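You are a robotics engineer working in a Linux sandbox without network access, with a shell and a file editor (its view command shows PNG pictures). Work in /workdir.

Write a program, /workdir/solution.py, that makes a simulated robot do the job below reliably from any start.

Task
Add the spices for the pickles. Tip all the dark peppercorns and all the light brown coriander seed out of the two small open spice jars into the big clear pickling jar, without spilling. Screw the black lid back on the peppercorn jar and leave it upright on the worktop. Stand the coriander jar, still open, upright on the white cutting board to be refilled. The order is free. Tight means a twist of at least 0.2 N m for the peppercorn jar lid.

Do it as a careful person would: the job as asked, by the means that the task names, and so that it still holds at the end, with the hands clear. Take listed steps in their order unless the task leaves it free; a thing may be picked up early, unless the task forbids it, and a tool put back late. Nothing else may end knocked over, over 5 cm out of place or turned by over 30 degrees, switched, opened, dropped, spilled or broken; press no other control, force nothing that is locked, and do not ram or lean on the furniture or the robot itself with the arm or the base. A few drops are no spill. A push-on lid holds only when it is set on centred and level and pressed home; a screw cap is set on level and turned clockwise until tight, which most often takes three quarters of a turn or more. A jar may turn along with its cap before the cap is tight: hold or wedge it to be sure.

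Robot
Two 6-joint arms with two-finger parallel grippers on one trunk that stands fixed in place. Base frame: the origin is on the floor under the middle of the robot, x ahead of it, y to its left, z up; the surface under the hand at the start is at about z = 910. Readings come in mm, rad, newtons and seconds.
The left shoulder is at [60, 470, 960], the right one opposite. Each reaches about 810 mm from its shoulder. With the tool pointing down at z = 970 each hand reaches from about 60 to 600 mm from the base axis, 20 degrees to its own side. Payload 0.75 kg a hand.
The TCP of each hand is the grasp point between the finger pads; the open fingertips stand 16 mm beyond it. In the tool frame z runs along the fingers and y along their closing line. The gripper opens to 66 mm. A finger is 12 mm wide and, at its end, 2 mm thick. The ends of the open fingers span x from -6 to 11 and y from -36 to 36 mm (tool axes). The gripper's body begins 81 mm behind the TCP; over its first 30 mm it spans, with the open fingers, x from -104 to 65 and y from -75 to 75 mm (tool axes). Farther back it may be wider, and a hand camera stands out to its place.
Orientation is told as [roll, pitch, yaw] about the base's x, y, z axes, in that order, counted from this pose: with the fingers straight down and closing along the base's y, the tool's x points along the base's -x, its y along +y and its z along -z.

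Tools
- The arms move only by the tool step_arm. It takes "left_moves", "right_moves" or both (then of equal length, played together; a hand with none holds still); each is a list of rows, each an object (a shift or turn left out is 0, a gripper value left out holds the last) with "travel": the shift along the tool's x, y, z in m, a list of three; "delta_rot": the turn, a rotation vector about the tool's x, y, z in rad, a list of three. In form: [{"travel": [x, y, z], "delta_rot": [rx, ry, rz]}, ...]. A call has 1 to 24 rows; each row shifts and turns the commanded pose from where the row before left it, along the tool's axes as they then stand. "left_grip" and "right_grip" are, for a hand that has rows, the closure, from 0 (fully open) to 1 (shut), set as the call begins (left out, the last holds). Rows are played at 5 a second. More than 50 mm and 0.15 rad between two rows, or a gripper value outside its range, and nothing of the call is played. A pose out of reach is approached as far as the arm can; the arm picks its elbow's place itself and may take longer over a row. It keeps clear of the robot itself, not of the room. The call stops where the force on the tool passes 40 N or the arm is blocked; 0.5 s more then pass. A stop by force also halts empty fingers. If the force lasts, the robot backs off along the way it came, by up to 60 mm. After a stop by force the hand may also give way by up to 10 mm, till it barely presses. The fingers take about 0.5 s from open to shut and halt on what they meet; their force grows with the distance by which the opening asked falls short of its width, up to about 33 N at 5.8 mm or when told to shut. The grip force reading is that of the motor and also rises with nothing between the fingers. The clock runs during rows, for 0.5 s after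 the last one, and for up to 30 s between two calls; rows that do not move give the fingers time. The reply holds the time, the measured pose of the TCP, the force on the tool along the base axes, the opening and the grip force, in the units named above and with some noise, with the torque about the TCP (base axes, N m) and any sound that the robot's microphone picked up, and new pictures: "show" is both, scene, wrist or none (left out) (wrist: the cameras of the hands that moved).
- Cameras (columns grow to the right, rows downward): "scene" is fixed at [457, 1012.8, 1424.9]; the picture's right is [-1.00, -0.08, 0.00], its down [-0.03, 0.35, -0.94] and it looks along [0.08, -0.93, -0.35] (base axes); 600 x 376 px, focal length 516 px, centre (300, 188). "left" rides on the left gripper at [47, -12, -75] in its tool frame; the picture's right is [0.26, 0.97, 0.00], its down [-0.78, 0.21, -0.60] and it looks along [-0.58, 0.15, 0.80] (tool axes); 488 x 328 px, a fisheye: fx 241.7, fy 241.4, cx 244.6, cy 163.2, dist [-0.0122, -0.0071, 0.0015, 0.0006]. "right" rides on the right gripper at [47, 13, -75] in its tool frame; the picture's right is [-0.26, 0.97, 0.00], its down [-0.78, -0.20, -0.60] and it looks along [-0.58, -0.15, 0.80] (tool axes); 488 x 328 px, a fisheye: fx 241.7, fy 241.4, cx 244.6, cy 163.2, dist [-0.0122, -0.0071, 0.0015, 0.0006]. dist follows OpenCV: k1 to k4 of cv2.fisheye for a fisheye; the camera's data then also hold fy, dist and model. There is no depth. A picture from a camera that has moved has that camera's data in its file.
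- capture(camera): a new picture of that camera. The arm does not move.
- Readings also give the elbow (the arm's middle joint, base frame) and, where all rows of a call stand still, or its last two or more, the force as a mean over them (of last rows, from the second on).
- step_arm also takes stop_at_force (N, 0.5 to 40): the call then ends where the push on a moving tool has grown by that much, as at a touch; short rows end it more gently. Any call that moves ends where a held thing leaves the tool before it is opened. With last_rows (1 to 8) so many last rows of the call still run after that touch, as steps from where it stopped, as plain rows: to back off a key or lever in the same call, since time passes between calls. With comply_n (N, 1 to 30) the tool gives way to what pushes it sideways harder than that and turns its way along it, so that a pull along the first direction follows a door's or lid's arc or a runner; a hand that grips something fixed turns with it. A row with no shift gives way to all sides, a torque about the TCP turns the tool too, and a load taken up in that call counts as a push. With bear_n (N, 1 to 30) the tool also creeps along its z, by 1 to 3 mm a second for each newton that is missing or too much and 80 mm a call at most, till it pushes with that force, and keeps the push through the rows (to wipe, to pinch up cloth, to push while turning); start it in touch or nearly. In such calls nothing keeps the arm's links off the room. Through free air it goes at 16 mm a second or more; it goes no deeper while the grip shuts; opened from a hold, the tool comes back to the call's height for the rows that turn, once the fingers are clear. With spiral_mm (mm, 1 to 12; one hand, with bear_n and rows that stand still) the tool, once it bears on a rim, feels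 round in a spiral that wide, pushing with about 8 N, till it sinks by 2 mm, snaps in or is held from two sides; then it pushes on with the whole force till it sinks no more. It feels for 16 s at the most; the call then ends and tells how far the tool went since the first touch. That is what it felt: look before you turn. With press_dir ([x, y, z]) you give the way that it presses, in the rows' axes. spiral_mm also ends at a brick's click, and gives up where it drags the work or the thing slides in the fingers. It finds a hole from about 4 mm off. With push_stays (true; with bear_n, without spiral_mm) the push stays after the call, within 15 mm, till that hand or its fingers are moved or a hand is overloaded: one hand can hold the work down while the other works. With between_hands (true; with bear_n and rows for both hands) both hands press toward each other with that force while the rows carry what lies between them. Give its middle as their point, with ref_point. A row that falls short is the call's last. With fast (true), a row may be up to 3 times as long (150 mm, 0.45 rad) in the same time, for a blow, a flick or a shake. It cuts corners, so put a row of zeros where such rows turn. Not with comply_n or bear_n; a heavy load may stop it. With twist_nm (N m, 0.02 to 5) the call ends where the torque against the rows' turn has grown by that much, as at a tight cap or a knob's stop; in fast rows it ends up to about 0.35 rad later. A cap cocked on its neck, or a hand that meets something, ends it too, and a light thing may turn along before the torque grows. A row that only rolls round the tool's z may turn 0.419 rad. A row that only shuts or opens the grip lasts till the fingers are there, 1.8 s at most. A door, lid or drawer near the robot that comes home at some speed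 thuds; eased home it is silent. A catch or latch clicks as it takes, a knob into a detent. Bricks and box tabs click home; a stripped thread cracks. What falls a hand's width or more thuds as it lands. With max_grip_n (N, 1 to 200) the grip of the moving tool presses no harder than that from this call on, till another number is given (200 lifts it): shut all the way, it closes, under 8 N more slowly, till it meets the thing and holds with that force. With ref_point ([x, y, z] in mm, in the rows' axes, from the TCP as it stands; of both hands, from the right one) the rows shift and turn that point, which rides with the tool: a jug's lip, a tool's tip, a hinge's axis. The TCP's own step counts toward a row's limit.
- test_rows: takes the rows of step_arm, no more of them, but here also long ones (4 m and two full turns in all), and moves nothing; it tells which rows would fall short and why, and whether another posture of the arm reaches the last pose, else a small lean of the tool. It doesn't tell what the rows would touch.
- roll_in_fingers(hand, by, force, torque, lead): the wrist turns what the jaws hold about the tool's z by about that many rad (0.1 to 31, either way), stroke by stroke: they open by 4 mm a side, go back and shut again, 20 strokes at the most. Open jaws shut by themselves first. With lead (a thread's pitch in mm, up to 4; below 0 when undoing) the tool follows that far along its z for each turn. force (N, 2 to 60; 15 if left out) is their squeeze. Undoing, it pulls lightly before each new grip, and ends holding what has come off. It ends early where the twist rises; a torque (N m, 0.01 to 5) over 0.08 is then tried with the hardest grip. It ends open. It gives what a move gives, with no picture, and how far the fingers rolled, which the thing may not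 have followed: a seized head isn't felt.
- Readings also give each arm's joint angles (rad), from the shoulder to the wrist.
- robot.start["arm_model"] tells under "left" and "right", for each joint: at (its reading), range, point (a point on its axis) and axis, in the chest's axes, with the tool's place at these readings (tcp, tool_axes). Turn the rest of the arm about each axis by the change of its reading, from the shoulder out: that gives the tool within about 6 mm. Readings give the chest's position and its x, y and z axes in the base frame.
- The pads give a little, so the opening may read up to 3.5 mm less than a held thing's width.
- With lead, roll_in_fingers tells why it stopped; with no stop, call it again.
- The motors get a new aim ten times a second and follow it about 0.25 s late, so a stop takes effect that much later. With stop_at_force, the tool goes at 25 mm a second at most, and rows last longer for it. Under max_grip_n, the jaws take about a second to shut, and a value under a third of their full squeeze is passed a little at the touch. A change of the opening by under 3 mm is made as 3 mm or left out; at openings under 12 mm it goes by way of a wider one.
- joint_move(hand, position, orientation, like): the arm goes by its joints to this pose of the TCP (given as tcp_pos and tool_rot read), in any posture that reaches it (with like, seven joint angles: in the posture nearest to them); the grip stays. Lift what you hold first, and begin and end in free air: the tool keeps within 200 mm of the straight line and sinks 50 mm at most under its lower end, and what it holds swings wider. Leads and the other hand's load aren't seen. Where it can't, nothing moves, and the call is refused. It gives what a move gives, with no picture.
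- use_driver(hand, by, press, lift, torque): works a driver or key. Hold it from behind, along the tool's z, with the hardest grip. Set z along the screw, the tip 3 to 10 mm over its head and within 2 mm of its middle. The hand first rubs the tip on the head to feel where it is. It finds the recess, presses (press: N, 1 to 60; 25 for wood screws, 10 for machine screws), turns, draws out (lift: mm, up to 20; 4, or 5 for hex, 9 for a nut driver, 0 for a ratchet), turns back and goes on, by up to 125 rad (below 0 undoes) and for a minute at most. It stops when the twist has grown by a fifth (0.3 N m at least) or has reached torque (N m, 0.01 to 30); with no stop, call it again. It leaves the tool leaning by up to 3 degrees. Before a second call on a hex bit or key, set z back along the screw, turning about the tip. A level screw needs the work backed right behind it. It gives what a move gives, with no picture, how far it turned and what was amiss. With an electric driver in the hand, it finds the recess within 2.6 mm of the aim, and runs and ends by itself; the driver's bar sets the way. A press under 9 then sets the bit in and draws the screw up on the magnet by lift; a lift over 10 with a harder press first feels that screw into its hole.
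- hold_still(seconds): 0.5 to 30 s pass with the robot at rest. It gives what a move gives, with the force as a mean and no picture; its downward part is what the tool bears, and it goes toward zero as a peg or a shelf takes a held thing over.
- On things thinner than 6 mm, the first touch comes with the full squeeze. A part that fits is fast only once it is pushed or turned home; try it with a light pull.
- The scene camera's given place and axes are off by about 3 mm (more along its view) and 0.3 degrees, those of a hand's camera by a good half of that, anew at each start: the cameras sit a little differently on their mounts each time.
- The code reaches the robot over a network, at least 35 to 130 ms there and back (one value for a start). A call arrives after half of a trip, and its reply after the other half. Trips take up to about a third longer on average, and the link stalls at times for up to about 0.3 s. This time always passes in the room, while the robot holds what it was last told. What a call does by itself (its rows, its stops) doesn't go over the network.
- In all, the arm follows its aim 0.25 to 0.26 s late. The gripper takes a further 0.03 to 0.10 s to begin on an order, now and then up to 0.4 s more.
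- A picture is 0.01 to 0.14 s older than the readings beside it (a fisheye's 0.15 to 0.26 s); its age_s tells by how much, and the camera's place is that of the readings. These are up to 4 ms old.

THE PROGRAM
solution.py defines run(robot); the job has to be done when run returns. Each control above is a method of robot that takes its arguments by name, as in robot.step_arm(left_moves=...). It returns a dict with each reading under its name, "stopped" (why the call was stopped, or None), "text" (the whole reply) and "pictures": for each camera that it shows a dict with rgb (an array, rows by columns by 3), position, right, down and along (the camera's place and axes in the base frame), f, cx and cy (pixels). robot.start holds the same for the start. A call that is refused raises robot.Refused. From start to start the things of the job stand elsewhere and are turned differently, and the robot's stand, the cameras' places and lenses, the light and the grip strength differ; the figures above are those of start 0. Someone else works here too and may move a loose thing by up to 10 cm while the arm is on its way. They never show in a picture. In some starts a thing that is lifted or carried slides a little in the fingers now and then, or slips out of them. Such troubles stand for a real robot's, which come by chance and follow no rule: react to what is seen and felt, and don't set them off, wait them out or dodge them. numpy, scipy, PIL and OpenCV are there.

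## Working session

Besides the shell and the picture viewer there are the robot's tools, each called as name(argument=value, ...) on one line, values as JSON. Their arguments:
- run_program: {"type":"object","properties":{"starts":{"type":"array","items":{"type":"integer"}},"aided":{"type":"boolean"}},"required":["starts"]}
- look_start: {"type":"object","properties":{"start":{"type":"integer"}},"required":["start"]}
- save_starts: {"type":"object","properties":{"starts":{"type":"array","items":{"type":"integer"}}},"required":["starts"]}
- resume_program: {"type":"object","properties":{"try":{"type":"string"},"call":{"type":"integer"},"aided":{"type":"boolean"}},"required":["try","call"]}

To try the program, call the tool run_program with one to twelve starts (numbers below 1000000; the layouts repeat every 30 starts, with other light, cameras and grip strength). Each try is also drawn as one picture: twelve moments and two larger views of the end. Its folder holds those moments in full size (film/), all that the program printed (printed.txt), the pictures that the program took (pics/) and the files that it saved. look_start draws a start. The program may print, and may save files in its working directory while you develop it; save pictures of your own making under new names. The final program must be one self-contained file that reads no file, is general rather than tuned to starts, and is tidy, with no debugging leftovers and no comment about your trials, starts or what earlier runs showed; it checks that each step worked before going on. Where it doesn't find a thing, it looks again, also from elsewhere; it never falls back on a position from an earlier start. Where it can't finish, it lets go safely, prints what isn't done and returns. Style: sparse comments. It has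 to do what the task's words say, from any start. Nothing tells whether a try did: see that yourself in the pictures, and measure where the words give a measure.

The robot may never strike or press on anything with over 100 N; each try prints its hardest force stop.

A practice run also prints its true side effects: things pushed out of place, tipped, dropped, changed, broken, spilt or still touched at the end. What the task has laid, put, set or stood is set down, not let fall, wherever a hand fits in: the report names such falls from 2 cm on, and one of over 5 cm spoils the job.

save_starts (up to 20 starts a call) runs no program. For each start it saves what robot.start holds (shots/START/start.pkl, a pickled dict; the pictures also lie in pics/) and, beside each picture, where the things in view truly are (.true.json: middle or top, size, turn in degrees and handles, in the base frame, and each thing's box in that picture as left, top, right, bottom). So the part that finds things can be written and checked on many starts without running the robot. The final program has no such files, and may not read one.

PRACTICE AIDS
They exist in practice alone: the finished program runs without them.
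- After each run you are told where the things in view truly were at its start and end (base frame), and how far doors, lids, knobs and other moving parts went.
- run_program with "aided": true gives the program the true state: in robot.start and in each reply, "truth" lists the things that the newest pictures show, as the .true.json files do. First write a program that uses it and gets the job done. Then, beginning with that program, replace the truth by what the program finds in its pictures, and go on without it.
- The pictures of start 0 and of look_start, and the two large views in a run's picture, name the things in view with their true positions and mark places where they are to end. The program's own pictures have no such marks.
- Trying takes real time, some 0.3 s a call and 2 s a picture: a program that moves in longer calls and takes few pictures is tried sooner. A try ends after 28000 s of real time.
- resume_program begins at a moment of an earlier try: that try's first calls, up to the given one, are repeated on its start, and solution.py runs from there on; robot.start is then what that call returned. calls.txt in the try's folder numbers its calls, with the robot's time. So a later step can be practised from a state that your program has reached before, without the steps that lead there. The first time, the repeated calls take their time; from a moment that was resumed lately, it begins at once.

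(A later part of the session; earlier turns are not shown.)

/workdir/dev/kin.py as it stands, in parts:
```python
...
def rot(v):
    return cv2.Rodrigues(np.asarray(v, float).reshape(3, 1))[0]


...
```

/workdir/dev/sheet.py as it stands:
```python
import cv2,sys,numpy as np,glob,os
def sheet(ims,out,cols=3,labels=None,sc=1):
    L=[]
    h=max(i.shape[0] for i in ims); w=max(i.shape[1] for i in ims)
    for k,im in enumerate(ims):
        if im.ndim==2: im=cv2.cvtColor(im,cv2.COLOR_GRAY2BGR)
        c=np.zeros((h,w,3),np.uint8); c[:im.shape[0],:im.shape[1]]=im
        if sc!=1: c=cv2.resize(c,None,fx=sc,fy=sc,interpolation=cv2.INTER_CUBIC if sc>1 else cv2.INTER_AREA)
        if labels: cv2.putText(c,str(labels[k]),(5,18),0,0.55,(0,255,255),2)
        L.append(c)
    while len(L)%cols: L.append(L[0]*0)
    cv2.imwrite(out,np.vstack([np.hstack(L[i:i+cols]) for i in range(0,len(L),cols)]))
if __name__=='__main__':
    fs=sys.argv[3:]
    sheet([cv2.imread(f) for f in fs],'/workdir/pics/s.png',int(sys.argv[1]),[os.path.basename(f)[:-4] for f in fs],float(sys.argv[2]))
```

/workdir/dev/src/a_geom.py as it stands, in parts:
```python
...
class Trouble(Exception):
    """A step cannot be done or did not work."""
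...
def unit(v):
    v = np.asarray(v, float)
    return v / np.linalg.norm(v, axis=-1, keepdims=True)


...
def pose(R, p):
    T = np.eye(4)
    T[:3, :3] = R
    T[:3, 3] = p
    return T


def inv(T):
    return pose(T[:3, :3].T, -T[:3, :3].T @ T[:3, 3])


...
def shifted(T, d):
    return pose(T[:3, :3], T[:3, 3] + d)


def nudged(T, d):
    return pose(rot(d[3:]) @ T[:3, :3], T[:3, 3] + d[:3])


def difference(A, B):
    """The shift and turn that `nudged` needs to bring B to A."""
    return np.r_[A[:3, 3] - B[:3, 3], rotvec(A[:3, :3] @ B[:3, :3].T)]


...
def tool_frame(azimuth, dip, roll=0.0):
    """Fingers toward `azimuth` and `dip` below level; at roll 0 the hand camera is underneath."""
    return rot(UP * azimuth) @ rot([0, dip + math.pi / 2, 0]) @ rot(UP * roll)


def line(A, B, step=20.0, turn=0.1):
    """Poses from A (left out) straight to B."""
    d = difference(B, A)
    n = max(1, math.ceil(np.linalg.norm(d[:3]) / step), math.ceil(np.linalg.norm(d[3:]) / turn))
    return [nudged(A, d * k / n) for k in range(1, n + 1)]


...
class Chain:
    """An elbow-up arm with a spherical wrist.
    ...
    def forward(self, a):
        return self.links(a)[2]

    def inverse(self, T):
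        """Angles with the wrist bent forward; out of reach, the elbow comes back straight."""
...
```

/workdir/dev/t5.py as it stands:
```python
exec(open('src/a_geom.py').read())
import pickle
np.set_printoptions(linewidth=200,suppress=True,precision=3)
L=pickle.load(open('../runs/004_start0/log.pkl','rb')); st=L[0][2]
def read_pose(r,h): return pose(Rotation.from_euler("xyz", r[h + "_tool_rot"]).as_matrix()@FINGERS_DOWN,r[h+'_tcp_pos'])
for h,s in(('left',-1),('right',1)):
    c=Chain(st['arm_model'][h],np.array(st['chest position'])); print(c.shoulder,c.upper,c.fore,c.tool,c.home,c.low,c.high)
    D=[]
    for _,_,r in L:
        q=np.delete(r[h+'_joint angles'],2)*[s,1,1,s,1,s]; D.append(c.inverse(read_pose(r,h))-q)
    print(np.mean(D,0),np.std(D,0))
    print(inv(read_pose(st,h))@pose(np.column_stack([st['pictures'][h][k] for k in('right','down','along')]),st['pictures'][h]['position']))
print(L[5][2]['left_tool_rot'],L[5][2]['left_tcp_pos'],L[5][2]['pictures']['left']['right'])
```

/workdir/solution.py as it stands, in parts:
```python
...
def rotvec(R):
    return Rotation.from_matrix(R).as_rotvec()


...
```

```bash
cd /workdir/dev; cat >> t5.py <<'E'
for h in('left','right'):
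    C=[inv(read_pose(r,h))@pose(np.column_stack([r['pictures'][h][k] for k in('right','down','along')]),r['pictures'][h]['position']) for _,_,r in L if h in r['pictures']]
    D=np.array([difference(c,C[1]) for c in C]); print(h,D[0],D[1:].std(0)*[1,1,1,57,57,57],np.mean(C[1:],0)[:3,3])
o='right'
P=np.array([r[o+'_tcp_pos']+r[o+'_tool_rot'] for _,_,r in L[:20]]); print(P[0],P[1:].mean(0),P[1:].std(0))
print([r['pictures'][h]['age_s'] for _,_,r in L if h in r['pictures']])
E
python3 t5.py | tail -4
```

```text
left [ 0.336 -0.089 -0.197 -0.001  0.001 -0.001] [0.568 0.521 0.37  0.042 0.05  0.037] [ 47.329 -12.322 -75.983]
right [ 0.493 -0.212  0.548 -0.001 -0.001 -0.001] [0.45  0.39  0.179 0.05  0.04  0.03 ] [ 47.301  12.243 -75.714]
[ 300.8   -470.3   1158.5      0.003    0.005   -0.005] [ 300.553 -470.253 1158.432    0.003    0.006   -0.005] [0.075 0.05  0.046 0.    0.001 0.   ]
[0.212, 0.198, 0.217, 0.212, 0.191, 0.214, 0.22, 0.207, 0.216, 0.199, 0.201, 0.197, 0.216, 0.205, 0.206, 0.221, 0.202, 0.199, 0.211, 0.2, 0.214, 0.221, 0.209]
```

```bash
cd /workdir/dev && cat > src/b_view.py <<'E'


# ---------------------------------------------------------------- pictures

class View:
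    """A hand camera's picture, with the camera's best known pose T."""

    def __init__(self, picture, arm, angles):
        self.arm, self.angles = arm, angles
        self.T = arm.camera(angles)
        self.rgb = np.ascontiguousarray(picture["rgb"][..., :3])
        self.gray = cv2.cvtColor(self.rgb, cv2.COLOR_RGB2GRAY).astype(np.float32)
        self.focal = np.array([picture["f"], picture.get("fy", picture["f"])])
        self.centre = np.array([picture["cx"], picture["cy"]])
        self.dist = np.array(picture.get("dist", np.zeros(4)))

    def stretch(self, angle):
        k, square = self.dist, angle * angle
        return 1 + square * (k[0] + square * (k[1] + square * (k[2] + square * k[3])))

    def local(self, points):
        return (points - self.T[:3, 3]) @ self.T[:3, :3]

    def project(self, points):
        p = self.local(points)
        off = np.hypot(p[..., 0], p[..., 1]) + 1e-9
        angle = np.arctan2(off, p[..., 2])
        scale = angle * self.stretch(np.minimum(angle, 1.3)) / off
        return p[..., :2] * scale[..., None] * self.focal + self.centre

    def rays(self, pixels):
        """Directions in the base frame."""
        m = (pixels - self.centre) / self.focal
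        off = np.linalg.norm(m, axis=-1) + 1e-9
        angle = off
        for _ in range(4):
            angle = off / self.stretch(angle)
        return np.concatenate([m * (np.sin(angle) / off)[..., None], np.cos(angle)[..., None]],
                              -1) @ self.T[:3, :3].T

    def sample(self, image, points):
        """The image's values at a 2-D array of points, and which of them the fingers leave in view."""
        pixels = self.project(points).astype(np.float32)
        return (cv2.remap(image, pixels, None, cv2.INTER_LINEAR),
                cv2.remap(self.arm.window, pixels, None, cv2.INTER_NEAREST) > 0)


class Grid:
    """Square cells on a level plane; rows run along x."""

    def __init__(self, low, high, cell):
        self.low, self.cell = np.array(low, float), cell
        self.xy = np.dstack(np.meshgrid(np.arange(low[0], high[0], cell),
                                        np.arange(low[1], high[1], cell), indexing="ij"))
        self.shape = self.xy.shape[:2]

    def points(self, height=0.0):
        return np.dstack([self.xy, np.full(self.shape, TOP + height)])

    def place(self, index):
        return self.low + self.cell * np.asarray(index, float)

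    def index(self, xy):
        return (np.asarray(xy)[..., :2] - self.low) / self.cell

    def flatten(self, view, image, height=0.0):
        """The image as seen from straight above, and where that is to be trusted."""
        points = self.points(height)
        values, seen = view.sample(image, points)
        return values, seen & (unit(view.T[:3, 3] - points)[..., 2] > 0.4)


WORKTOP = Grid((200, -760), (900, 640), 2.0)


def blur(image, sigma):
    return cv2.GaussianBlur(np.asarray(image, np.float32), (0, 0), sigma)


def local_mean(image, seen, sigma):
    return blur(image * seen, sigma) / (blur(seen, sigma) + 1e-4)


def disc(radius):
    return cv2.getStructuringElement(cv2.MORPH_ELLIPSE, (2 * int(radius) + 1,) * 2)


def shrunk(mask, radius):
    return cv2.erode(mask.astype(np.uint8), disc(radius), borderValue=0) > 0


def grown(mask, radius):
    return cv2.dilate(mask.astype(np.uint8), disc(radius)) > 0


def pattern(gray, seen):
    """The fine pattern of a flattened picture, whatever its brightness."""
    log = np.log(gray + 10)
    return (local_mean(log, seen, 0.7) - local_mean(log, seen, 6)) * seen


def finger_window(views):
    """Pixels that the open fingers and the lens hood leave free: the others are dark in every view."""
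    bright = np.percentile([blur(v.gray, 1) / np.percentile(v.gray, 80) for v in views], 85, axis=0)
    dark = grown(shrunk(bright < 0.42, 2), 2)
    return shrunk(~dark, 3).astype(np.uint8)


# ---------------------------------------------------------------- calibration

ERROR_SPREAD = np.r_[np.array([2, 1, 1, 5, 2, 4]) * DEG,        # joint zeros
                     5, 5, 12, np.array([0.5, 0.5, 0.1]) * DEG,  # place of the arm's foot
                     2, 2, 2, np.full(3, 0.25 * DEG)]            # camera on its mount
VIEW_SPREAD = np.repeat([0.6, 0.1 * DEG], 3)


def worktop_features(view):
    gray, seen = WORKTOP.flatten(view, view.gray)
    image = np.clip(128 + 250 * pattern(gray, seen), 0, 255).astype(np.uint8)
    finder = cv2.SIFT_create(1200, contrastThreshold=0.03, sigma=1.2, enable_precise_upscale=True)
    keys, looks = finder.detectAndCompute(image, shrunk(seen, 4).astype(np.uint8))
    return WORKTOP.place(np.reshape([key.pt[::-1] for key in keys], (-1, 2))), looks


def shared_points(views, reach):
    """For each two views, the rays along which both see the same specks of the worktop."""
    features = [worktop_features(view) for view in views]
    pairs = []
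    for i, j in itertools.combinations(range(len(views)), 2):
        (a, looks_a), (b, looks_b) = features[i], features[j]
        if min(len(a), len(b)) < 20:
            continue
        near = (np.linalg.norm(a[:, None] - b[None], axis=2) < reach).astype(np.uint8)
        found = [m[0] for m in cv2.BFMatcher().knnMatch(looks_a, looks_b, 2, mask=near)
                 if m and m[0].distance < min(280, 0.8 * m[-1].distance if len(m) > 1 else 280)]
        if len(found) < 15:
            continue
        a, b = a[[m.queryIdx for m in found]], b[[m.trainIdx for m in found]]
        good = cv2.findHomography(a, b, cv2.RANSAC, 2.5)[1].ravel() > 0
        if good.sum() >= 15:
            rays = [unit(views[k].local(np.c_[xy[good], np.full(good.sum(), TOP)]))
                    for k, xy in ((i, a), (j, b))]
            pairs.append((i, j, *rays))
    return pairs


def mismatch(A, B, rays_a, rays_b):
    """How far, in about pixels, camera B's rays miss where camera A's rays meet the worktop."""
    d = rays_a @ A[:3, :3].T
    spots = A[:3, 3] + d * ((TOP - A[2, 3]) / d[:, 2])[:, None]
    return 240 * (unit((spots - B[:3, 3]) @ B[:3, :3]) - rays_b)


def adjust(arms, views, pairs, slacks):
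    """Fit the arms' errors and the views' poses so that the shared points agree."""
    first = 6 * len(views)
    size = len(ERROR_SPREAD)
    steps = np.diag(VIEW_SPREAD / 100)
    for slack in slacks:
        H = np.zeros((first + size * len(arms),) * 2)
        g = np.zeros(len(H))

        def add(columns, J, residual, weight=1.0):
            H[np.ix_(columns, columns)] += (J.T * weight) @ J
            g[columns] += (J.T * weight) @ residual

        own = {arm: first + size * k + np.arange(size) for k, arm in enumerate(arms)}
        for arm in arms:
            add(own[arm], np.diag(1 / ERROR_SPREAD), arm.error / ERROR_SPREAD)
        for k, view in enumerate(views):
            model = view.arm.camera(view.angles)
            J = np.transpose([difference(view.arm.camera(view.angles, view.arm.error + step), model)
                              for step in np.diag(ERROR_SPREAD / 100)]) / (ERROR_SPREAD / 100)
            add(np.r_[6 * k:6 * k + 6, own[view.arm]], np.c_[np.eye(6), -J] / VIEW_SPREAD[:, None],
                difference(view.T, model) / VIEW_SPREAD)
        misses = []
        for i, j, a, b in pairs:
            A, B = views[i].T, views[j].T
            miss = mismatch(A, B, a, b)
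            moved = ([mismatch(nudged(A, step), B, a, b) for step in steps]
                     + [mismatch(A, nudged(B, step), a, b) for step in steps])
            J = (np.array(moved) - miss).reshape(12, -1).T / np.tile(VIEW_SPREAD / 100, 2)
            misses.append(np.linalg.norm(miss, axis=1))
            add(np.r_[6 * i:6 * i + 6, 6 * j:6 * j + 6], J, miss.ravel(),
                np.repeat(1 / (1 + (misses[-1] / slack) ** 2), 3))
        change = -np.linalg.solve(H, g)
        for k, view in enumerate(views):
            view.T = nudged(view.T, change[6 * k:6 * k + 6])
        for arm in arms:
            arm.error = arm.error + change[own[arm]]
    return float(np.median(np.concatenate(misses)))


def calibrate(arms, views):
    for arm in arms:
        arm.window = finger_window([view for view in views if view.arm is arm])
    for reach, slacks in ((200, (50, 20, 5, 2, 1)), (12, (2, 1, 0.5, 0.5))):
        pairs = shared_points(views, reach)
        if len(pairs) < len(views):
            raise Trouble("the worktop's pattern is not seen well enough to calibrate the arms")
        miss = adjust(arms, views, pairs, slacks)
    if miss > 1:
        raise Trouble("the pictures of the worktop do not agree")
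    return miss
E
cat > src/c_arm.py <<'E'


# ---------------------------------------------------------------- one arm

class Arm:
    def __init__(self, robot, name):
        start = robot.start
        self.robot, self.name = robot, name
        self.chain = Chain(start["arm_model"][name], np.array(start["chest position"]))
        self.side = float(np.sign(self.chain.shoulder[1]))
        self.error = np.zeros(len(ERROR_SPREAD))
        self.window = None
        self.note(start)
        picture = start["pictures"][name]
        u, _, vt = np.linalg.svd(np.column_stack([picture[k] for k in ("right", "down", "along")]))
        self.mount = inv(self.read) @ pose(u @ vt, picture["position"])

    def note(self, reply):
        self.reply = reply
        turn = Rotation.from_euler("xyz", reply[self.name + "_tool_rot"]).as_matrix()
        self.read = pose(turn @ FINGERS_DOWN, reply[self.name + "_tcp_pos"])
        self.angles = self.chain.inverse(self.read)
        self.width = reply[self.name + "_gripper_width"]

    def foot(self, error):
        R = rot(error[9:12])
        return pose(R, self.chain.shoulder - R @ self.chain.shoulder + error[6:9])

    def tool(self, angles=None, error=None):
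        """Where the tool truly is when the motors read these angles."""
        angles = self.angles if angles is None else angles
        error = self.error if error is None else error
        return self.foot(error) @ self.chain.forward(angles + error[:6])

    def camera(self, angles, error=None):
        error = self.error if error is None else error
        return self.tool(angles, error) @ nudged(self.mount, error[12:])

    def solve(self, T):
        """The motor angles that put the tool truly at T."""
        return self.chain.inverse(inv(self.foot(self.error)) @ T) - self.error[:6]
E
cat > lib.py <<'E'
import glob,pickle,time,json,os,sys
for _f in sorted(glob.glob('/workdir/dev/src/[a-y]_*.py')): exec(compile(open(_f).read(),_f,'exec'))
from sheet import sheet
np.set_printoptions(linewidth=200,suppress=True,precision=2)
class Fake:
    def __init__(s,st): s.start=st
E
cat > t6.py <<'E'
exec(open('lib.py').read())
for s in (0,1,2):
    L=pickle.load(open(f'../runs/004_start{s}/log.pkl','rb')); st=L[0][2]
    for off in (0,1):
        arms=[Arm(Fake(st),h) for h in('left','right')]
        V=[]
        for _,_,r in L[:1]+L[1+off::3]:
            for a in arms:
                if a.name in r['pictures']:
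                    a.note(r); V.append(View(r['pictures'][a.name],a,a.angles))
        t=time.time(); m=calibrate(arms,V); print(s,len(V),m,time.time()-t)
        for a in arms: print('  ',a.error[:6]/DEG,a.error[6:9],a.error[9:12]/DEG,a.error[12:15], a.tool(a.chain.inverse(pose(tool_frame(-a.side*.3,.4),[450,a.side*200,970])))[:3,3],a.tool(a.chain.inverse(pose(tool_frame(-a.side*.8,1.57),[350,a.side*100,1000])))[:3,3])
sheet([cv2.cvtColor(V[3].rgb*(V[3].arm.window[...,None]>0)+0,cv2.COLOR_RGB2BGR),arms[0].window*255,arms[1].window*255],'../pics/s.png')
E
python3 t6.py
```

```text
0 17 0.16929379358867525 11.594011783599854
   [-0.62  0.21 -0.23  2.51  0.23  1.96] [ 0.56 -2.45  0.21] [ 0.09  0.04 -0.  ] [-1.    1.65 -1.32] [448.84 189.35 972.59] [353.65  99.54 999.08]
   [ 2.11 -0.   -0.02 -6.03 -1.44 -0.49] [-0.57  2.45  0.03] [-0.43 -0.04  0.01] [ 0.74  1.35 -1.56] [ 436.23 -172.22  970.93] [355.48 -94.92 998.75]
0 16 0.15687701569608276 9.803626298904419
   [-0.49  0.16 -0.15  2.39  0.27  1.97] [ 0.62 -2.87 -0.19] [ 0.13 -0.05 -0.  ] [-1.6   1.42 -0.76] [449.26 190.3  972.48] [353.81  99.86 998.89]
   [ 2.15  0.07 -0.15 -6.04 -1.32 -0.48] [-0.63  2.88  0.82] [-0.45 -0.04  0.01] [ 0.63  1.45 -0.83] [ 436.63 -171.28  972.21] [355.27 -94.24 999.5 ]
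1 17 0.16946502023945495 11.051814556121826
   [ 2.34  0.22 -0.14 -6.67  0.69  0.18] [ 0.93  2.59 -2.91] [-0.48 -0.36  0.01] [1.96 1.01 2.26] [461.89 228.95 964.75] [ 346.84  101.34 1002.31]
   [ 0.14 -0.13  0.16  0.26 -0.92 -3.  ] [-0.94 -2.58 -0.68] [0.03 0.04 0.  ] [-0.73  2.01  0.8 ] [ 446.28 -200.82  966.68] [349.06 -99.37 999.54]
1 16 0.1574021390454289 10.485076665878296
   [ 2.33  0.29 -0.17 -6.67  0.64  0.22] [ 0.93  2.81 -2.29] [-0.48 -0.35  0.01] [1.71 0.97 2.58] [461.88 228.89 964.75] [ 346.99  101.26 1002.39]
   [ 0.12 -0.01  0.08  0.19 -0.9  -3.  ] [-0.93 -2.8   0.76] [0.06 0.01 0.  ] [-0.78  2.22  1.54] [ 446.69 -200.81  968.18] [ 349.5   -99.6  1000.78]
2 17 0.20611908265094558 11.779439449310303
   [-0.09 -0.21 -0.36  0.25  0.42 -4.02] [-0.15  0.4  -0.67] [-0.03  0.4  -0.  ] [-1.06  1.45 -0.65] [451.45 199.03 972.07] [ 350.08  100.72 1001.03]
   [-0.28 -0.01 -0.17  0.9   0.37 -0.81] [ 0.14 -0.39 -1.11] [ 0.13  0.1  -0.  ] [-2.34  1.3   1.75] [ 452.59 -203.74  969.88] [ 349.13 -100.48 1000.21]
2 16 0.19406098917474607 9.803099632263184
   [-0.02 -0.14 -0.35  0.19  0.41 -3.97] [-0.1   0.38 -1.08] [-0.01  0.3  -0.  ] [-1.19  1.16 -0.47] [451.76 199.61 971.55] [ 350.41  100.9  1000.43]
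   [-0.23  0.03 -0.18  0.88  0.37 -0.77] [ 0.09 -0.38  0.07] [ 0.12  0.07 -0.  ] [-2.66  1.43  2.32] [ 452.39 -203.31  971.01] [ 348.89 -100.22 1001.2 ]
```

View /workdir/pics/s.png

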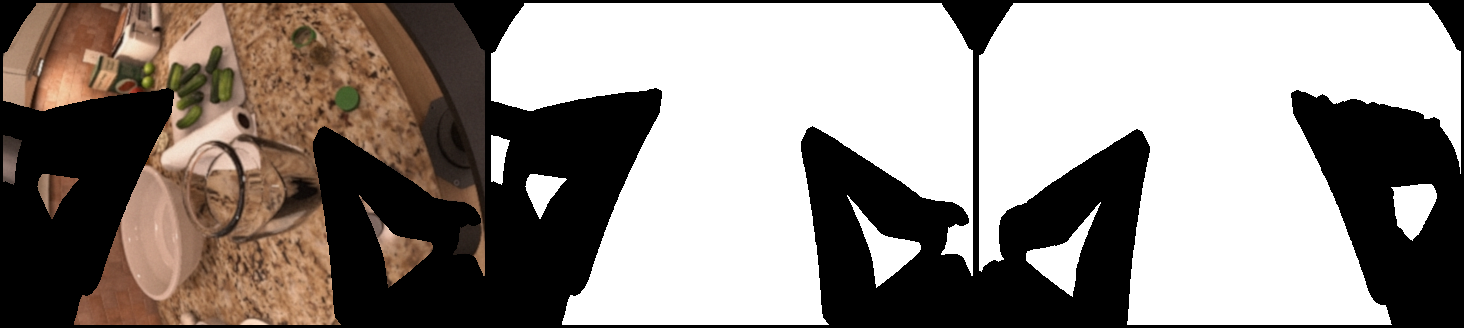

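```bash
cd /workdir/dev && python3 - <<'E'
s=open('src/b_view.py').read()
s=s.replace('''    dark = grown(shrunk(bright < 0.42, 2), 2)
    return shrunk(~dark, 3).astype(np.uint8)
''','''    dark = grown(shrunk(bright < 0.42, 3), 3).astype(np.uint8)
    for outline in cv2.findContours(dark, cv2.RETR_EXTERNAL, cv2.CHAIN_APPROX_SIMPLE)[0]:
        if cv2.boundingRect(outline)[2] < dark.shape[1] / 2:
            cv2.fillConvexPoly(dark, cv2.convexHull(outline), 1)
    return shrunk(dark == 0, 3).astype(np.uint8)
''')
open('src/b_view.py','w').write(s)
E
cat > t7.py <<'E'
exec(open('lib.py').read())
L=pickle.load(open(f'../runs/004_start0/log.pkl','rb')); st=L[0][2]
arms=[Arm(Fake(st),h) for h in('left','right')]
V=[]
for _,_,r in L:
    for a in arms:
        if a.name in r['pictures']:
            a.note(r); V.append(View(r['pictures'][a.name],a,a.angles))
for a in arms: a.window=finger_window([v for v in V if v.arm is a][:8])
rng=np.random.default_rng(0)
g=Grid((290,-370),(620,400),30); P0=g.points(0); P1=g.points(95)
gj=Grid((380,-120),(600,220),30); PJ=gj.points(190)
gb=Grid((520,-660),(800,-160),40); PB=gb.points(10)
def make(a,c):
    x,y,z,az,dip,roll=c
    return pose(tool_frame(-a.side*az*DEG,dip*DEG,a.side*roll*DEG),[x,a.side*y,z])
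def vis(v,P):
    _,ok=v.sample(v.gray,P); d=v.T[:3,3]-P; r=np.linalg.norm(d,axis=-1)
    return ok*np.minimum(1,(d[...,2]/r)/0.75)**2*np.minimum(1,400/r), unit(d)
cands=[]
while len(cands)<2500:
    c=(rng.integers(22,56)*10,rng.integers(0,56)*10,rng.integers(120,133)*10,rng.integers(-8,12)*10,rng.integers(5,10)*10,rng.integers(-12,13)*10)
    a=arms[0]; q=a.solve(make(a,c))
    if q[2]<0.45 or not 0.6<q[4]<2.08 or abs(q[3])>1.2 or abs(q[5])>2.2 or q[1]<-0.75: continue
    feats=[]
    for a in arms:
        q=a.solve(make(a,c)); v=View(st['pictures'][a.name],a,q)
        w0,d0=vis(v,P0); w1,_=vis(v,P1); wj,dj=vis(v,PJ); wb,_=vis(v,PB)
        w=np.minimum(w0,w1)
        feats.append((w[...,None,None]*(np.eye(3)-d0[...,:,None]*d0[...,None,:]),wj[...,None,None]*(np.eye(3)-dj[...,:,None]*dj[...,None,:]),wb))
    J=np.transpose([difference(a.camera(q,s),a.camera(q)) for s in np.diag(ERROR_SPREAD/100)])*100/VIEW_SPREAD[:,None]
    if w0.mean()<0.1: continue
    cands.append((c,[feats[0][k]+feats[1][k] for k in range(3)],J.T@J,q))
def score(sel):
    A=sum(cands[i][1][0] for i in sel)+0.05*np.eye(3); B=sum(cands[i][1][1] for i in sel)+0.05*np.eye(3); C=sum(cands[i][1][2] for i in sel)
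    H=sum(cands[i][2] for i in sel)+np.eye(18)
    return np.log(np.linalg.det(A)).mean()+0.5*np.log(np.linalg.det(B)).mean()+0.6*np.log(C+0.2).mean()+0.08*np.linalg.slogdet(H)[1]
sel=[]
for k in range(8): sel.append(max(range(len(cands)),key=lambda i:score(sel+[i])-(i in sel)))
for it in range(2):
    for k in range(8):
        o=sel[:k]+sel[k+1:]; sel[k]=max(range(len(cands)),key=lambda i:score(o+[i])-(i in o))
print(score(sel))
best=min(itertools.permutations(sel),key=lambda p:np.abs(np.diff([arms[1].chain.home]+[cands[i][3] for i in p],axis=0)).max(1).sum())
for i in best: print(tuple(int(x) for x in cands[i][0]),cands[i][3])
A=sum(cands[i][1][0] for i in sel); print((np.trace(A,axis1=2,axis2=3)/2)[::2,::2].round(1)); B=sum(cands[i][1][1] for i in sel); print((np.trace(B,axis1=2,axis2=3)/2)[::2,::2].round(1)); print(sum(cands[i][1][2] for i in sel)[::2,::2].round(1))
E
time python3 t7.py
```

```text
14.362643023259974
(380, 340, 1210, -30, 80, 120) [ 0.47  0.21  0.85 -0.16  1.98 -1.17]
(260, 550, 1320, 0, 60, 100) [-0.67 -0.2   0.88  0.35  2.01 -2.19]
(440, 250, 1260, 10, 50, 120) [ 0.66  0.21  0.82 -0.31  1.48 -1.68]
(360, 110, 1280, 40, 50, 120) [ 0.94  0.36  0.54 -0.16  1.56 -1.9 ]
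(330, 250, 1320, -10, 50, 110) [ 1.04  0.24  0.52 -0.71  1.98 -1.14]
(400, 210, 1250, 100, 50, -120) [0.35 0.47 0.49 0.74 1.92 1.06]
(350, 240, 1310, 80, 50, -120) [0.37 0.22 0.6  0.61 1.85 1.38]
(220, 40, 1250, 60, 60, -110) [ 1.26  0.41  0.5  -0.11  1.71  2.09]
[[ 2.8  5.7  5.6  5.9  5.6  5.8  7.2  6.5  5.6  5.1  5.6  3.7  3.7]
 [ 4.2  6.3  6.6  7.6  8.5  7.9  8.   8.8  7.7  7.7  6.7  6.3  5.1]
 [ 4.1  5.2  5.9  7.   8.9 10.2 10.3 10.2  9.1  8.1  7.5  5.7  5. ]
 [ 4.6  6.1  6.9  7.9  8.6  9.7 10.6  9.8 10.3  8.2  6.1  6.2  5.8]
 [ 3.8  6.   7.6  8.1  8.6  8.4  8.6  8.5  8.7  8.2  7.7  7.   4.6]
 [ 4.5  5.7  6.1  6.1  6.7  6.9  7.2  6.4  7.2  6.7  6.2  6.7  5.3]]
[[ 9.4 10.4 11.5 10.4  9.4  7. ]
 [ 9.4  9.6  9.  10.4  9.4  7.9]
 [ 8.1  8.1  7.4  8.1  8.1  7.3]
 [ 6.5  4.   5.7  4.8  6.9  6.3]]
[[0.5 2.2 2.5 4.  6.6 8.5 9.1]
 [0.6 2.2 3.4 3.7 6.2 7.6 7.6]
 [0.6 1.9 3.1 4.4 5.5 6.3 5.9]
 [0.8 2.1 2.6 3.2 4.2 4.5 4.6]]
real	0m16.334s
user	0m16.590s
sys	0m1.097s
```

```bash
cd /workdir/dev && cat >> src/c_arm.py <<'E'

    def call(self, poses, rest=0, **options):
        """Play poses given as the motors read them. Says why it stopped early, if it did."""
        rows, last = [], self.aim
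        for T in poses:
            step = inv(last) @ T
            rows.append({"travel": (step[:3, 3] / 1000).tolist(), "delta_rot": rotvec(step[:3, :3]).tolist()})
            last = T
        rows += [{}] * rest
        for k in range(0, len(rows), 24):
            self.note(self.robot.step_arm(**{self.name + "_moves": rows[k:k + 24]}, **options))
            if self.reply["stopped"]:
                self.aim = self.read
                return self.reply["stopped"]
        self.aim = last
        return None

    def follow(self, path, **options):
        return self.call([self.chain.forward(self.solve(T)) for T in path], **options)

    def move(self, T, step=20.0, turn=0.1, **options):
        return self.follow(line(self.tool(self.chain.inverse(self.aim)), T, step, turn), **options)

    def swing(self, angles):
        first = self.chain.inverse(self.aim)
        n = max(1, math.ceil(np.abs(angles - first) @ [18, 18, 14, 7, 7, 7]))
        return self.call([self.chain.forward(a) for a in np.linspace(first, angles, n + 1)[1:]], rest=1)

    def grip(self, closure, **options):
        return self.call([], rest=3, **{self.name + "_grip": closure}, **options)

    def look(self):
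        self.call([], rest=1, show="wrist")
        return View(self.reply["pictures"][self.name], self, self.angles)
E
sed -i 's/^        self.note(start)$/        self.note(start)\n        self.aim = self.read/' src/c_arm.py
cat > src/e_job.py <<'E'


SURVEY = [  # x, y to the arm's side, z, azimuth inward, dip, roll
    (380, 340, 1210, -30, 80, 120), (260, 550, 1320, 0, 60, 100), (440, 250, 1260, 10, 50, 120),
    (360, 110, 1280, 40, 50, 120), (330, 250, 1320, -10, 50, 110), (220, 60, 1250, 60, 60, -110),
    (400, 210, 1250, 100, 50, -120), (350, 240, 1310, 80, 50, -120)]


def survey(arm):
    views = []
    for x, y, z, azimuth, dip, roll in SURVEY:
        R = tool_frame(-arm.side * azimuth * DEG, dip * DEG, arm.side * roll * DEG)
        arm.swing(arm.solve(pose(R, [x, arm.side * y, z])))
        views.append(arm.look())
    arm.swing(arm.chain.home)
    return views
E
cat > devwrap.py <<'E'


import pickle, traceback
class Recorder:
    def __init__(s, robot):
        s.r = robot; s.start = robot.start; s.Refused = robot.Refused; s.log = [('start', {}, dict(robot.start))]
    def __getattr__(s, n):
        f = getattr(s.r, n)
        def g(**k):
            r = f(**k); s.log.append((n, k, dict(r))); return r
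        return g
_F = None
def dbg(*a):
    global _F
    if _F is None: _F = open('dbg.txt', 'w')
    with np.printoptions(precision=1, suppress=True, linewidth=200):
        print(*a, file=_F, flush=True)
_run = run
def run(robot):
    global _F
    _F = None
    r = Recorder(robot)
    try: _run(r)
    except Exception: traceback.print_exc(); dbg(traceback.format_exc())
    finally: pickle.dump(r.log, open('log.pkl', 'wb'))
E
cat > build.sh <<'E'
#!/bin/bash
cd /workdir/dev
cat src/[a-y]_*.py $1 devwrap.py > ../solution.py && python3 -m py_compile ../solution.py
E
chmod +x build.sh
cat > exp3.py <<'E'

def truth(robot):
    return {t['name']:np.array(t['centre']) for t in robot.start['truth'] if 'centre' in t}
def run(robot):
    arms=[Arm(robot,h) for h in('left','right')]
    views=[View(robot.start['pictures'][a.name],a,a.angles) for a in arms]
    for a in arms: views+=survey(a); dbg('home',difference(a.read,a.aim)*[1,1,1,57,57,57])
    dbg(calibrate(arms,views))
    a=arms[0]
    def rep(tag): dbg(tag,a.reply['t'],difference(a.read,a.aim)*[1,1,1,57,57,57],a.reply['left_wrist_force'],a.reply['stopped'])
    for T in (pose(tool_frame(-0.7,1.57),[350,250,1050]),pose(tool_frame(0.2,0.45),[450,420,1020])):
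        a.swing(a.solve(shifted(T,[0,0,100]))); rep('swing')
        a.move(T); rep('down')
        a.call([],rest=5); rep('rest')
        for ax in range(3):
            for d in (1,1,1,1,-1,-1,-1,-1,-1,-1,5,-5):
                b=a.read[:3,3].copy()
                a.call([shifted(a.aim,np.eye(3)[ax]*d)]); dbg('  ax',ax,d,'moved',a.read[:3,3]-b,'err',a.read[:3,3]-a.aim[:3,3])
        a.move(shifted(T,[0,0,100])); rep('up')
        a.move(shifted(T,[0,0,0]),step=5); rep('slow down')
        a.move(shifted(T,[0,0,100]),step=5); rep('slow up')
E
./build.sh exp3.py
```

```text
(no output)
```

run_program(starts=[0])

```text
start 0: the program ran to its end; ended at 255 s after 133 calls; force stops 0; side effects: none; picture: runs/005_start0/film.png
truly, at the start (base frame, mm): peppercorn jar middle [492.0, 271.0, 956.0], turned 98.0 degrees; pickling jar middle [494.0, 95.0, 1005.0], turned -160.0 degrees; coriander jar middle [398.0, -175.0, 956.0], turned -99.0 degrees; peppercorn jar lid middle [380.0, 170.0, 917.0], turned -90.0 degrees; pickling cucumber middle [610.0, -287.0, 934.0], turned -132.0 degrees; top drawer middle [509.0, 478.0, 784.0], slid to 0.0 (shut 0.0, open 475.0); jar lid middle [650.0, 390.0, 916.0], turned -90.0 degrees
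truly, at the end (base frame, mm): peppercorn jar middle [492.0, 271.0, 956.0], turned 98.0 degrees; pickling jar middle [494.0, 95.0, 1005.0], turned -160.0 degrees; coriander jar middle [398.0, -175.0, 956.0], turned -99.0 degrees; cutting board top [699.0, -310.0, 920.0], turned -90.0 degrees; jar lid middle [650.0, 390.0, 916.0], turned -90.0 degrees; kitchen scale tare button middle [624.0, 615.0, 929.0], slid to -0.0 (shut 0.0, open 2.0); peppercorn jar lid middle [380.0, 170.0, 917.0], turned -90.0 degrees; wooden spoon middle [750.0, 505.0, 918.0], turned 0.0 degrees; ramekin middle [795.0, 390.0, 933.0], turned -90.0 degrees; kitchen scale middle [710.0, 670.0, 919.0], turned -90.0 degrees; pickling cucumber middle [610.0, -287.0, 934.0], turned -132.0 degrees
truly, parts that move: top drawer slides from 0 (shut) to 475 (open) mm: 0 at the start, 0 to 0 on the way, 0 at the end; kitchen scale tare button slides from 0 (shut) to 2 (open) mm: -0 at the start, -0 to -0 on the way, -0 at the end
```

```bash
cd /workdir; cat $(ls -d runs/* | tail -1)/dbg.txt
```

```text
home [ 4.9 -1.1 -2.3 -0.3  0.5  0.2]
home [ 6.   1.6 -2.7  0.2  0.3 -0.1]
0.19795381308015317
swing 160.3 [-0.2  1.1 -0.6  0.6  0.1  0.3] [-10.4, 8.1, -10.0] None
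down 161.9 [ 4.2 -1.4 -7.7  1.5  1.2 -0.3] [12.1, -9.5, 4.6] None
rest 163.4 [ 4.1 -1.2 -8.2  1.5  1.2 -0.3] [12.0, -9.4, 4.8] None
  ax 0 1 moved [0.1 0.2 0. ] err [ 3.2 -1.  -8.2]
  ax 0 1 moved [0.1 0.1 0.1] err [ 2.3 -0.9 -8.1]
  ax 0 1 moved [0.  0.  0.2] err [ 1.3 -0.9 -7.9]
  ax 0 1 moved [0.6 0.5 0.4] err [ 0.9 -0.4 -7.5]
  ax 0 -1 moved [ 0.1 -0.1  0.2] err [ 2.  -0.5 -7.3]
  ax 0 -1 moved [ 0.2 -0.2  0. ] err [ 3.2 -0.7 -7.3]
  ax 0 -1 moved [0.  0.1 0. ] err [ 4.2 -0.6 -7.3]
  ax 0 -1 moved [-0.1  0.   0. ] err [ 5.1 -0.6 -7.3]
  ax 0 -1 moved [-0.8 -0.3 -1.2] err [ 5.3 -0.9 -8.5]
  ax 0 -1 moved [-1.8  1.3 -0.3] err [ 4.5  0.4 -8.8]
  ax 0 5 moved [0.5 0.5 0.2] err [-0.   0.9 -8.6]
  ax 0 -5 moved [-0.5  0.  -0.5] err [ 4.5  0.9 -9.1]
  ax 1 1 moved [-0.2  0.   0. ] err [ 4.3 -0.1 -9.1]
  ax 1 1 moved [-0.1 -0.2  0.3] err [ 4.2 -1.3 -8.8]
  ax 1 1 moved [-0.9  1.  -0.6] err [ 3.3 -1.3 -9.4]
  ax 1 1 moved [0.  0.3 0.3] err [ 3.3 -2.  -9.1]
  ax 1 -1 moved [0.  0.1 0. ] err [ 3.3 -0.9 -9.1]
  ax 1 -1 moved [-0.1  0.   0.1] err [ 3.2  0.1 -9. ]
  ax 1 -1 moved [0.  0.  0.1] err [ 3.2  1.1 -8.9]
  ax 1 -1 moved [-0.6 -0.9  0.1] err [ 2.6  1.2 -8.8]
  ax 1 -1 moved [-0.3 -0.7  0.5] err [ 2.3  1.5 -8.3]
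  ax 1 -1 moved [-0.6 -1.7  0.8] err [ 1.7  0.8 -7.5]
  ax 1 5 moved [1.2 1.5 0.4] err [ 2.9 -2.7 -7.1]
  ax 1 -5 moved [-0.4 -0.8  0.4] err [ 2.5  1.5 -6.7]
  ax 2 1 moved [ 0.3 -0.5  0.8] err [ 2.8  1.  -6.9]
  ax 2 1 moved [-0.3  0.1  0.3] err [ 2.5  1.1 -7.6]
  ax 2 1 moved [ 0.1 -0.1  0.2] err [ 2.6  1.  -8.4]
  ax 2 1 moved [ 0.3 -0.7  2.6] err [ 2.9  0.3 -6.8]
  ax 2 -1 moved [0.  0.  0.1] err [ 2.9  0.3 -5.7]
  ax 2 -1 moved [ 0.1 -0.1  0.2] err [ 3.   0.2 -4.5]
  ax 2 -1 moved [-0.1  0.   0. ] err [ 2.9  0.2 -3.5]
  ax 2 -1 moved [ 0.1  0.1 -0.8] err [ 3.   0.3 -3.3]
  ax 2 -1 moved [ 0.2 -0.2 -0.3] err [ 3.2  0.1 -2.6]
  ax 2 -1 moved [ 0.3 -0.3 -0.4] err [ 3.5 -0.2 -2. ]
  ax 2 5 moved [-1.1  0.7 -0.1] err [ 2.4  0.5 -7.1]
  ax 2 -5 moved [ 0.9 -0.8 -0.2] err [ 3.3 -0.3 -2.3]
up 192.1 [ 0.1 -0.4 -0.   0.3 -0.2  0.2] [-12.2, 8.8, -11.5] None
slow down 196.7 [ 4.  -2.1 -6.5  1.2  1.1 -0. ] [12.5, -9.0, 4.6] None
slow up 201.2 [ 0.9  0.5 -0.3  0.3 -0.2  0.1] [-12.9, 7.7, -10.9] None
swing 213.5 [ 4.  -2.1 -6.   0.4  1.2  0.2] [11.5, -5.2, 3.0] None
down 215.2 [ 2.5 -0.7  5.3 -0.4 -0.8 -0.1] [-1.1, -1.2, 5.3] None
rest 216.8 [ 2.7 -0.7  4.  -0.3 -0.7 -0.2] [-2.0, 3.0, 2.4] None
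  ax 0 1 moved [ 0.   0.  -0.1] err [ 1.7 -0.7  3.9]
  ax 0 1 moved [ 0.5  0.6 -1.4] err [ 1.2 -0.1  2.5]
  ax 0 1 moved [ 0.3  0.  -1. ] err [ 0.5 -0.1  1.5]
  ax 0 1 moved [ 0.5  0.8 -1.1] err [-0.   0.7  0.4]
  ax 0 -1 moved [0.1 0.  0.1] err [1.1 0.7 0.5]
  ax 0 -1 moved [0. 0. 0.] err [2.1 0.7 0.5]
  ax 0 -1 moved [-0.5 -0.8  0. ] err [ 2.6 -0.1  0.5]
  ax 0 -1 moved [-0.2  0.  -0.7] err [ 3.4 -0.1 -0.2]
  ax 0 -1 moved [-1.2 -0.3 -1.7] err [ 3.2 -0.4 -1.9]
  ax 0 -1 moved [-0.3 -0.2 -0.1] err [ 3.9 -0.6 -2. ]
  ax 0 5 moved [0.1 0.  0.2] err [-1.  -0.6 -1.8]
  ax 0 -5 moved [ 0.   0.1 -0.1] err [ 4.  -0.5 -1.9]
  ax 1 1 moved [-0.1  0.1 -0.1] err [ 3.9 -1.4 -2. ]
  ax 1 1 moved [-0.4  0.5 -0.7] err [ 3.5 -1.9 -2.7]
  ax 1 1 moved [-0.4  2.1 -1.3] err [ 3.1 -0.8 -4. ]
  ax 1 1 moved [ 0.1  0.7 -0.2] err [ 3.2 -1.1 -4.2]
  ax 1 -1 moved [ 0.   0.2 -0.1] err [ 3.2  0.1 -4.3]
  ax 1 -1 moved [-0.2 -0.9 -0.1] err [ 3.   0.2 -4.4]
  ax 1 -1 moved [-0.1 -1.1  0.4] err [ 2.9  0.1 -4. ]
  ax 1 -1 moved [-0.3 -0.9  0.1] err [ 2.6  0.2 -3.9]
  ax 1 -1 moved [-0.4 -0.8  0.1] err [ 2.2  0.4 -3.8]
  ax 1 -1 moved [-0.8 -1.6 -0.1] err [ 1.4 -0.2 -3.9]
  ax 1 5 moved [ 1.1  3.4 -0.1] err [ 2.5 -1.8 -4. ]
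  ax 1 -5 moved [-0.5 -2.9  0.4] err [ 2.   0.3 -3.6]
  ax 2 1 moved [-0.8 -0.4 -0.6] err [ 1.2 -0.1 -5.2]
  ax 2 1 moved [0.  0.1 0. ] err [ 1.2 -0.  -6.2]
  ax 2 1 moved [-0.3  0.1 -0.4] err [ 0.9  0.1 -7.6]
  ax 2 1 moved [-0.3  0.1 -0.4] err [ 0.6  0.2 -9. ]
  ax 2 -1 moved [ 0.2 -0.1  0.5] err [ 0.8  0.1 -7.5]
  ax 2 -1 moved [0.2 0.1 0.4] err [ 1.   0.2 -6.1]
  ax 2 -1 moved [0.5 0.  0.7] err [ 1.5  0.2 -4.4]
  ax 2 -1 moved [ 0.3 -0.4  0.8] err [ 1.8 -0.2 -2.6]
  ax 2 -1 moved [0.5 0.  0.8] err [ 2.3 -0.2 -0.8]
  ax 2 -1 moved [ 0.2 -0.3  0.6] err [ 2.5 -0.5  0.8]
  ax 2 5 moved [-1.2  0.5 -2.5] err [ 1.3 -0.  -6.7]
  ax 2 -5 moved [ 1.1 -0.3  2.4] err [ 2.4 -0.3  0.7]
up 245.6 [  2.7  -2.3 -11.    0.5   1.5  -0.4] [2.8, -1.5, -8.6] None
slow down 250.2 [ 2.6  1.   5.8 -0.5 -0.7  0.2] [-0.4, -1.1, 6.0] None
slow up 255.0 [  2.8  -2.  -10.5   0.6   1.6   0.3] [2.5, -0.6, -7.4] None
```

```bash
cd /workdir/dev; cat > t8.py <<'E'
exec(open('lib.py').read())
np.set_printoptions(precision=0)
L=pickle.load(open(sys.argv[1]+'/log.pkl','rb')); st=L[0][2]
a=Arm(Fake(st),'left'); aim=a.read.copy(); prev=a.angles.copy(); pa=prev
for k,(n,kw,r) in enumerate(L[1:]):
    if 'left_moves' not in kw: continue
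    for row in kw['left_moves']:
        aim=aim@pose(rot(row.get('delta_rot',[0,0,0])),np.array(row.get('travel',[0,0,0]))*1000)
    a.note(r); c=a.chain.inverse(aim)
    if len(kw['left_moves'])>1 or k<22: print(k,len(kw['left_moves']),r['t'],'q',np.degrees(a.angles),'dcmd',np.degrees(c-pa),'err mrad',1000*(a.angles-c))
    pa=c
E
python3 t8.py ../runs/005_start0
```

```text
0 24 5.5 q [-20.   6.  57.   7. 112.  48.] dcmd [-20.  15. -23.   7.   4.  49.] err mrad [-0. -8.  7. -1. -2. -7.]
1 10 8.1 q [-27.  12.  49.   9. 114.  67.] dcmd [-7.  6. -8.  2.  1. 18.] err mrad [-3. -5.  3.  2. -0. -5.]
2 1 8.8 q [-27.  12.  49.   9. 114.  67.] dcmd [0. 0. 0. 0. 0. 0.] err mrad [-3. -4.  2.  2. -0. -4.]
3 24 14.2 q [ 12.  -1.  49.  -8. 115. 102.] dcmd [ 39. -14.   1. -18.   1.  35.] err mrad [ -4.  24. -12.   4.   3.  -1.]
4 17 18.1 q [ 40. -11.  50. -21. 116. 126.] dcmd [ 26.  -9.   1. -12.   1.  23.] err mrad [ 20.  14.  -7. -19.   5.   4.]
5 1 18.9 q [ 40. -11.  50. -21. 116. 126.] dcmd [0. 0. 0. 0. 0. 0.] err mrad [ 21.  14.  -7. -19.   5.   4.]
6 24 24.2 q [ -2.   1.  49.  -0. 100. 110.] dcmd [-41.  13.  -2.  20. -16. -16.] err mrad [ 4. -5.  0. -3. 11. -2.]
7 22 29.2 q [-38.  12.  47.  18.  85.  96.] dcmd [-36.  11.  -2.  18. -14. -14.] err mrad [-5. -4. -3.  6. 11. -1.]
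8 1 29.9 q [-38.  12.  47.  18.  85.  96.] dcmd [0. 0. 0. 0. 0. 0.] err mrad [-5. -5. -2.  6. 10. -1.]
9 16 33.7 q [-54.  21.  30.  10.  90. 109.] dcmd [-16.   9. -16.  -9.   5.  13.] err mrad [-3.  5. -8. 13.  5. -2.]
10 1 34.5 q [-54.  21.  30.  10.  90. 109.] dcmd [0. 0. 0. 0. 0. 0.] err mrad [-3.  6. -9. 13.  6. -2.]
11 18 38.6 q [-60.  16.  30.  42. 113.  65.] dcmd [ -5.  -7.  -1.  32.  24. -44.] err mrad [-10.  29.  -4.  13.   4.   4.]
12 1 39.4 q [-60.  16.  30.  42. 113.  65.] dcmd [0. 0. 0. 0. 0. 0.] err mrad [-10.  29.  -5.  13.   4.   5.]
13 24 44.7 q [-68.  17.  34.  18. 102. -58.] dcmd [  -8.    3.    4.  -24.  -12. -123.] err mrad [-8.  3. -7. 13. 11.  2.]
14 13 47.9 q [ -71.   18.   36.    6.   96. -119.] dcmd [ -4.   1.   2. -12.  -6. -61.] err mrad [-5.  2. -5. 15.  7.  6.]
15 1 48.6 q [ -72.   19.   36.    7.   96. -119.] dcmd [0. 0. 0. 0. 0. 0.] err mrad [-6.  3. -6. 17.  7.  7.]
16 24 54.0 q [-38.  24.  31. -25. 105. -81.] dcmd [ 34.   6.  -6. -32.  10.  39.] err mrad [-12.  -2.   3.  20.  -3. -12.]
17 13 57.1 q [-21.  28.  27. -42. 111. -62.] dcmd [ 17.   3.  -3. -16.   5.  20.] err mrad [ -7.  10. -25.  11.  11. -18.]
18 1 57.9 q [-21.  28.  27. -42. 110. -62.] dcmd [0. 0. 0. 0. 0. 0.] err mrad [ -7.   8. -21.  10.   8. -17.]
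19 11 60.6 q [-21.  14.  34. -35. 107. -79.] dcmd [ -1. -14.   6.   7.  -4. -19.] err mrad [ -5.  29. -10.   6.   5.  -1.]
20 1 61.4 q [-21.  14.  34. -35. 107. -79.] dcmd [0. 0. 0. 0. 0. 0.] err mrad [-5. 28. -9.  6.  5. -1.]
21 24 66.7 q [ -8.   1.  61. -13. 108. -31.] dcmd [ 13. -13.  28.  22.   2.  49.] err mrad [ -3.  23. -12.  -1.   0.  -6.]
22 16 70.5 q [ -0.  -7.  79.  -0. 109.  -1.] dcmd [ 8. -8. 17. 13.  1. 30.] err mrad [-1. 18. -8. -5. -2. -6.]
46 24 159.4 q [-35.  13.  59.  -2. 108.   1.] dcmd [-35.  21. -21.  -3.  -1.   1.] err mrad [-0. -2.  1.  5.  6. -3.]
47 2 160.3 q [-36.  14.  58.  -2. 108.   1.] dcmd [-1.  1. -1. -0. -0.  0.] err mrad [-2.  2. -0.  8.  6. -5.]
48 5 161.9 q [-36.  13.  79.  -2.  89.   2.] dcmd [ -0.  -3.  23.   0. -20.   0.] err mrad [ -1.  37. -19.   9.  15.   2.]
49 5 163.4 q [-36.  13.  80.  -2.  89.   2.] dcmd [0. 0. 0. 0. 0. 0.] err mrad [ -1.  36. -17.   9.  13.   3.]
86 6 192.1 q [-36.  14.  58.  -2. 108.   1.] dcmd [  0.   3. -23.  -0.  20.   0.] err mrad [-4.  1. -1.  6. -0. -6.]
87 20 196.7 q [-36.  13.  79.  -2.  89.   1.] dcmd [ -0.  -3.  23.   0. -20.   0.] err mrad [ -1.  34. -20.   6.  13.  -1.]
88 20 201.2 q [-36.  14.  58.  -2. 108.   1.] dcmd [  0.   3. -23.  -0.  20.  -0.] err mrad [-1.  1. -0.  7. -1. -0.]
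89 24 206.6 q [-29.   3.  83.  24.  74. -32.] dcmd [  7. -13.  25.  27. -34. -33.] err mrad [-5. 30. -9. -3.  6. -0.]
90 24 211.9 q [-22.  -9. 108.  51.  40. -65.] dcmd [  7. -13.  25.  27. -34. -33.] err mrad [-3. 26. -8.  1.  6.  1.]
91 5 213.5 q [-21. -11. 112.  55.  35. -70.] dcmd [ 1. -2.  4.  4. -6. -6.] err mrad [ -5.  26. -11.  -4.  11.   3.]
92 5 215.2 q [ -20.   -5.  126.   91.   28. -112.] dcmd [ -0.   8.  14.  35.  -6. -41.] err mrad [ 2. -3. -9.  8. -4. -8.]
93 5 216.8 q [ -20.   -5.  126.   91.   28. -112.] dcmd [0. 0. 0. 0. 0. 0.] err mrad [ 4. -0. -8. 11. -6. -9.]
130 6 245.6 q [-21. -12. 113.  55.  34. -70.] dcmd [  1.  -8. -15. -36.   5.  42.] err mrad [-0. 23.  5. -6. -5.  7.]
131 20 250.2 q [ -20.   -5.  126.   91.   28. -111.] dcmd [ -0.   8.  14.  35.  -6. -41.] err mrad [  7.  -5. -12.  -5.  -5.   5.]
132 21 255.0 q [-21. -11. 113.  56.  35. -71.] dcmd [  0.  -8. -14. -35.   6.  41.] err mrad [-7. 27. -0.  4. 11. -7.]
```

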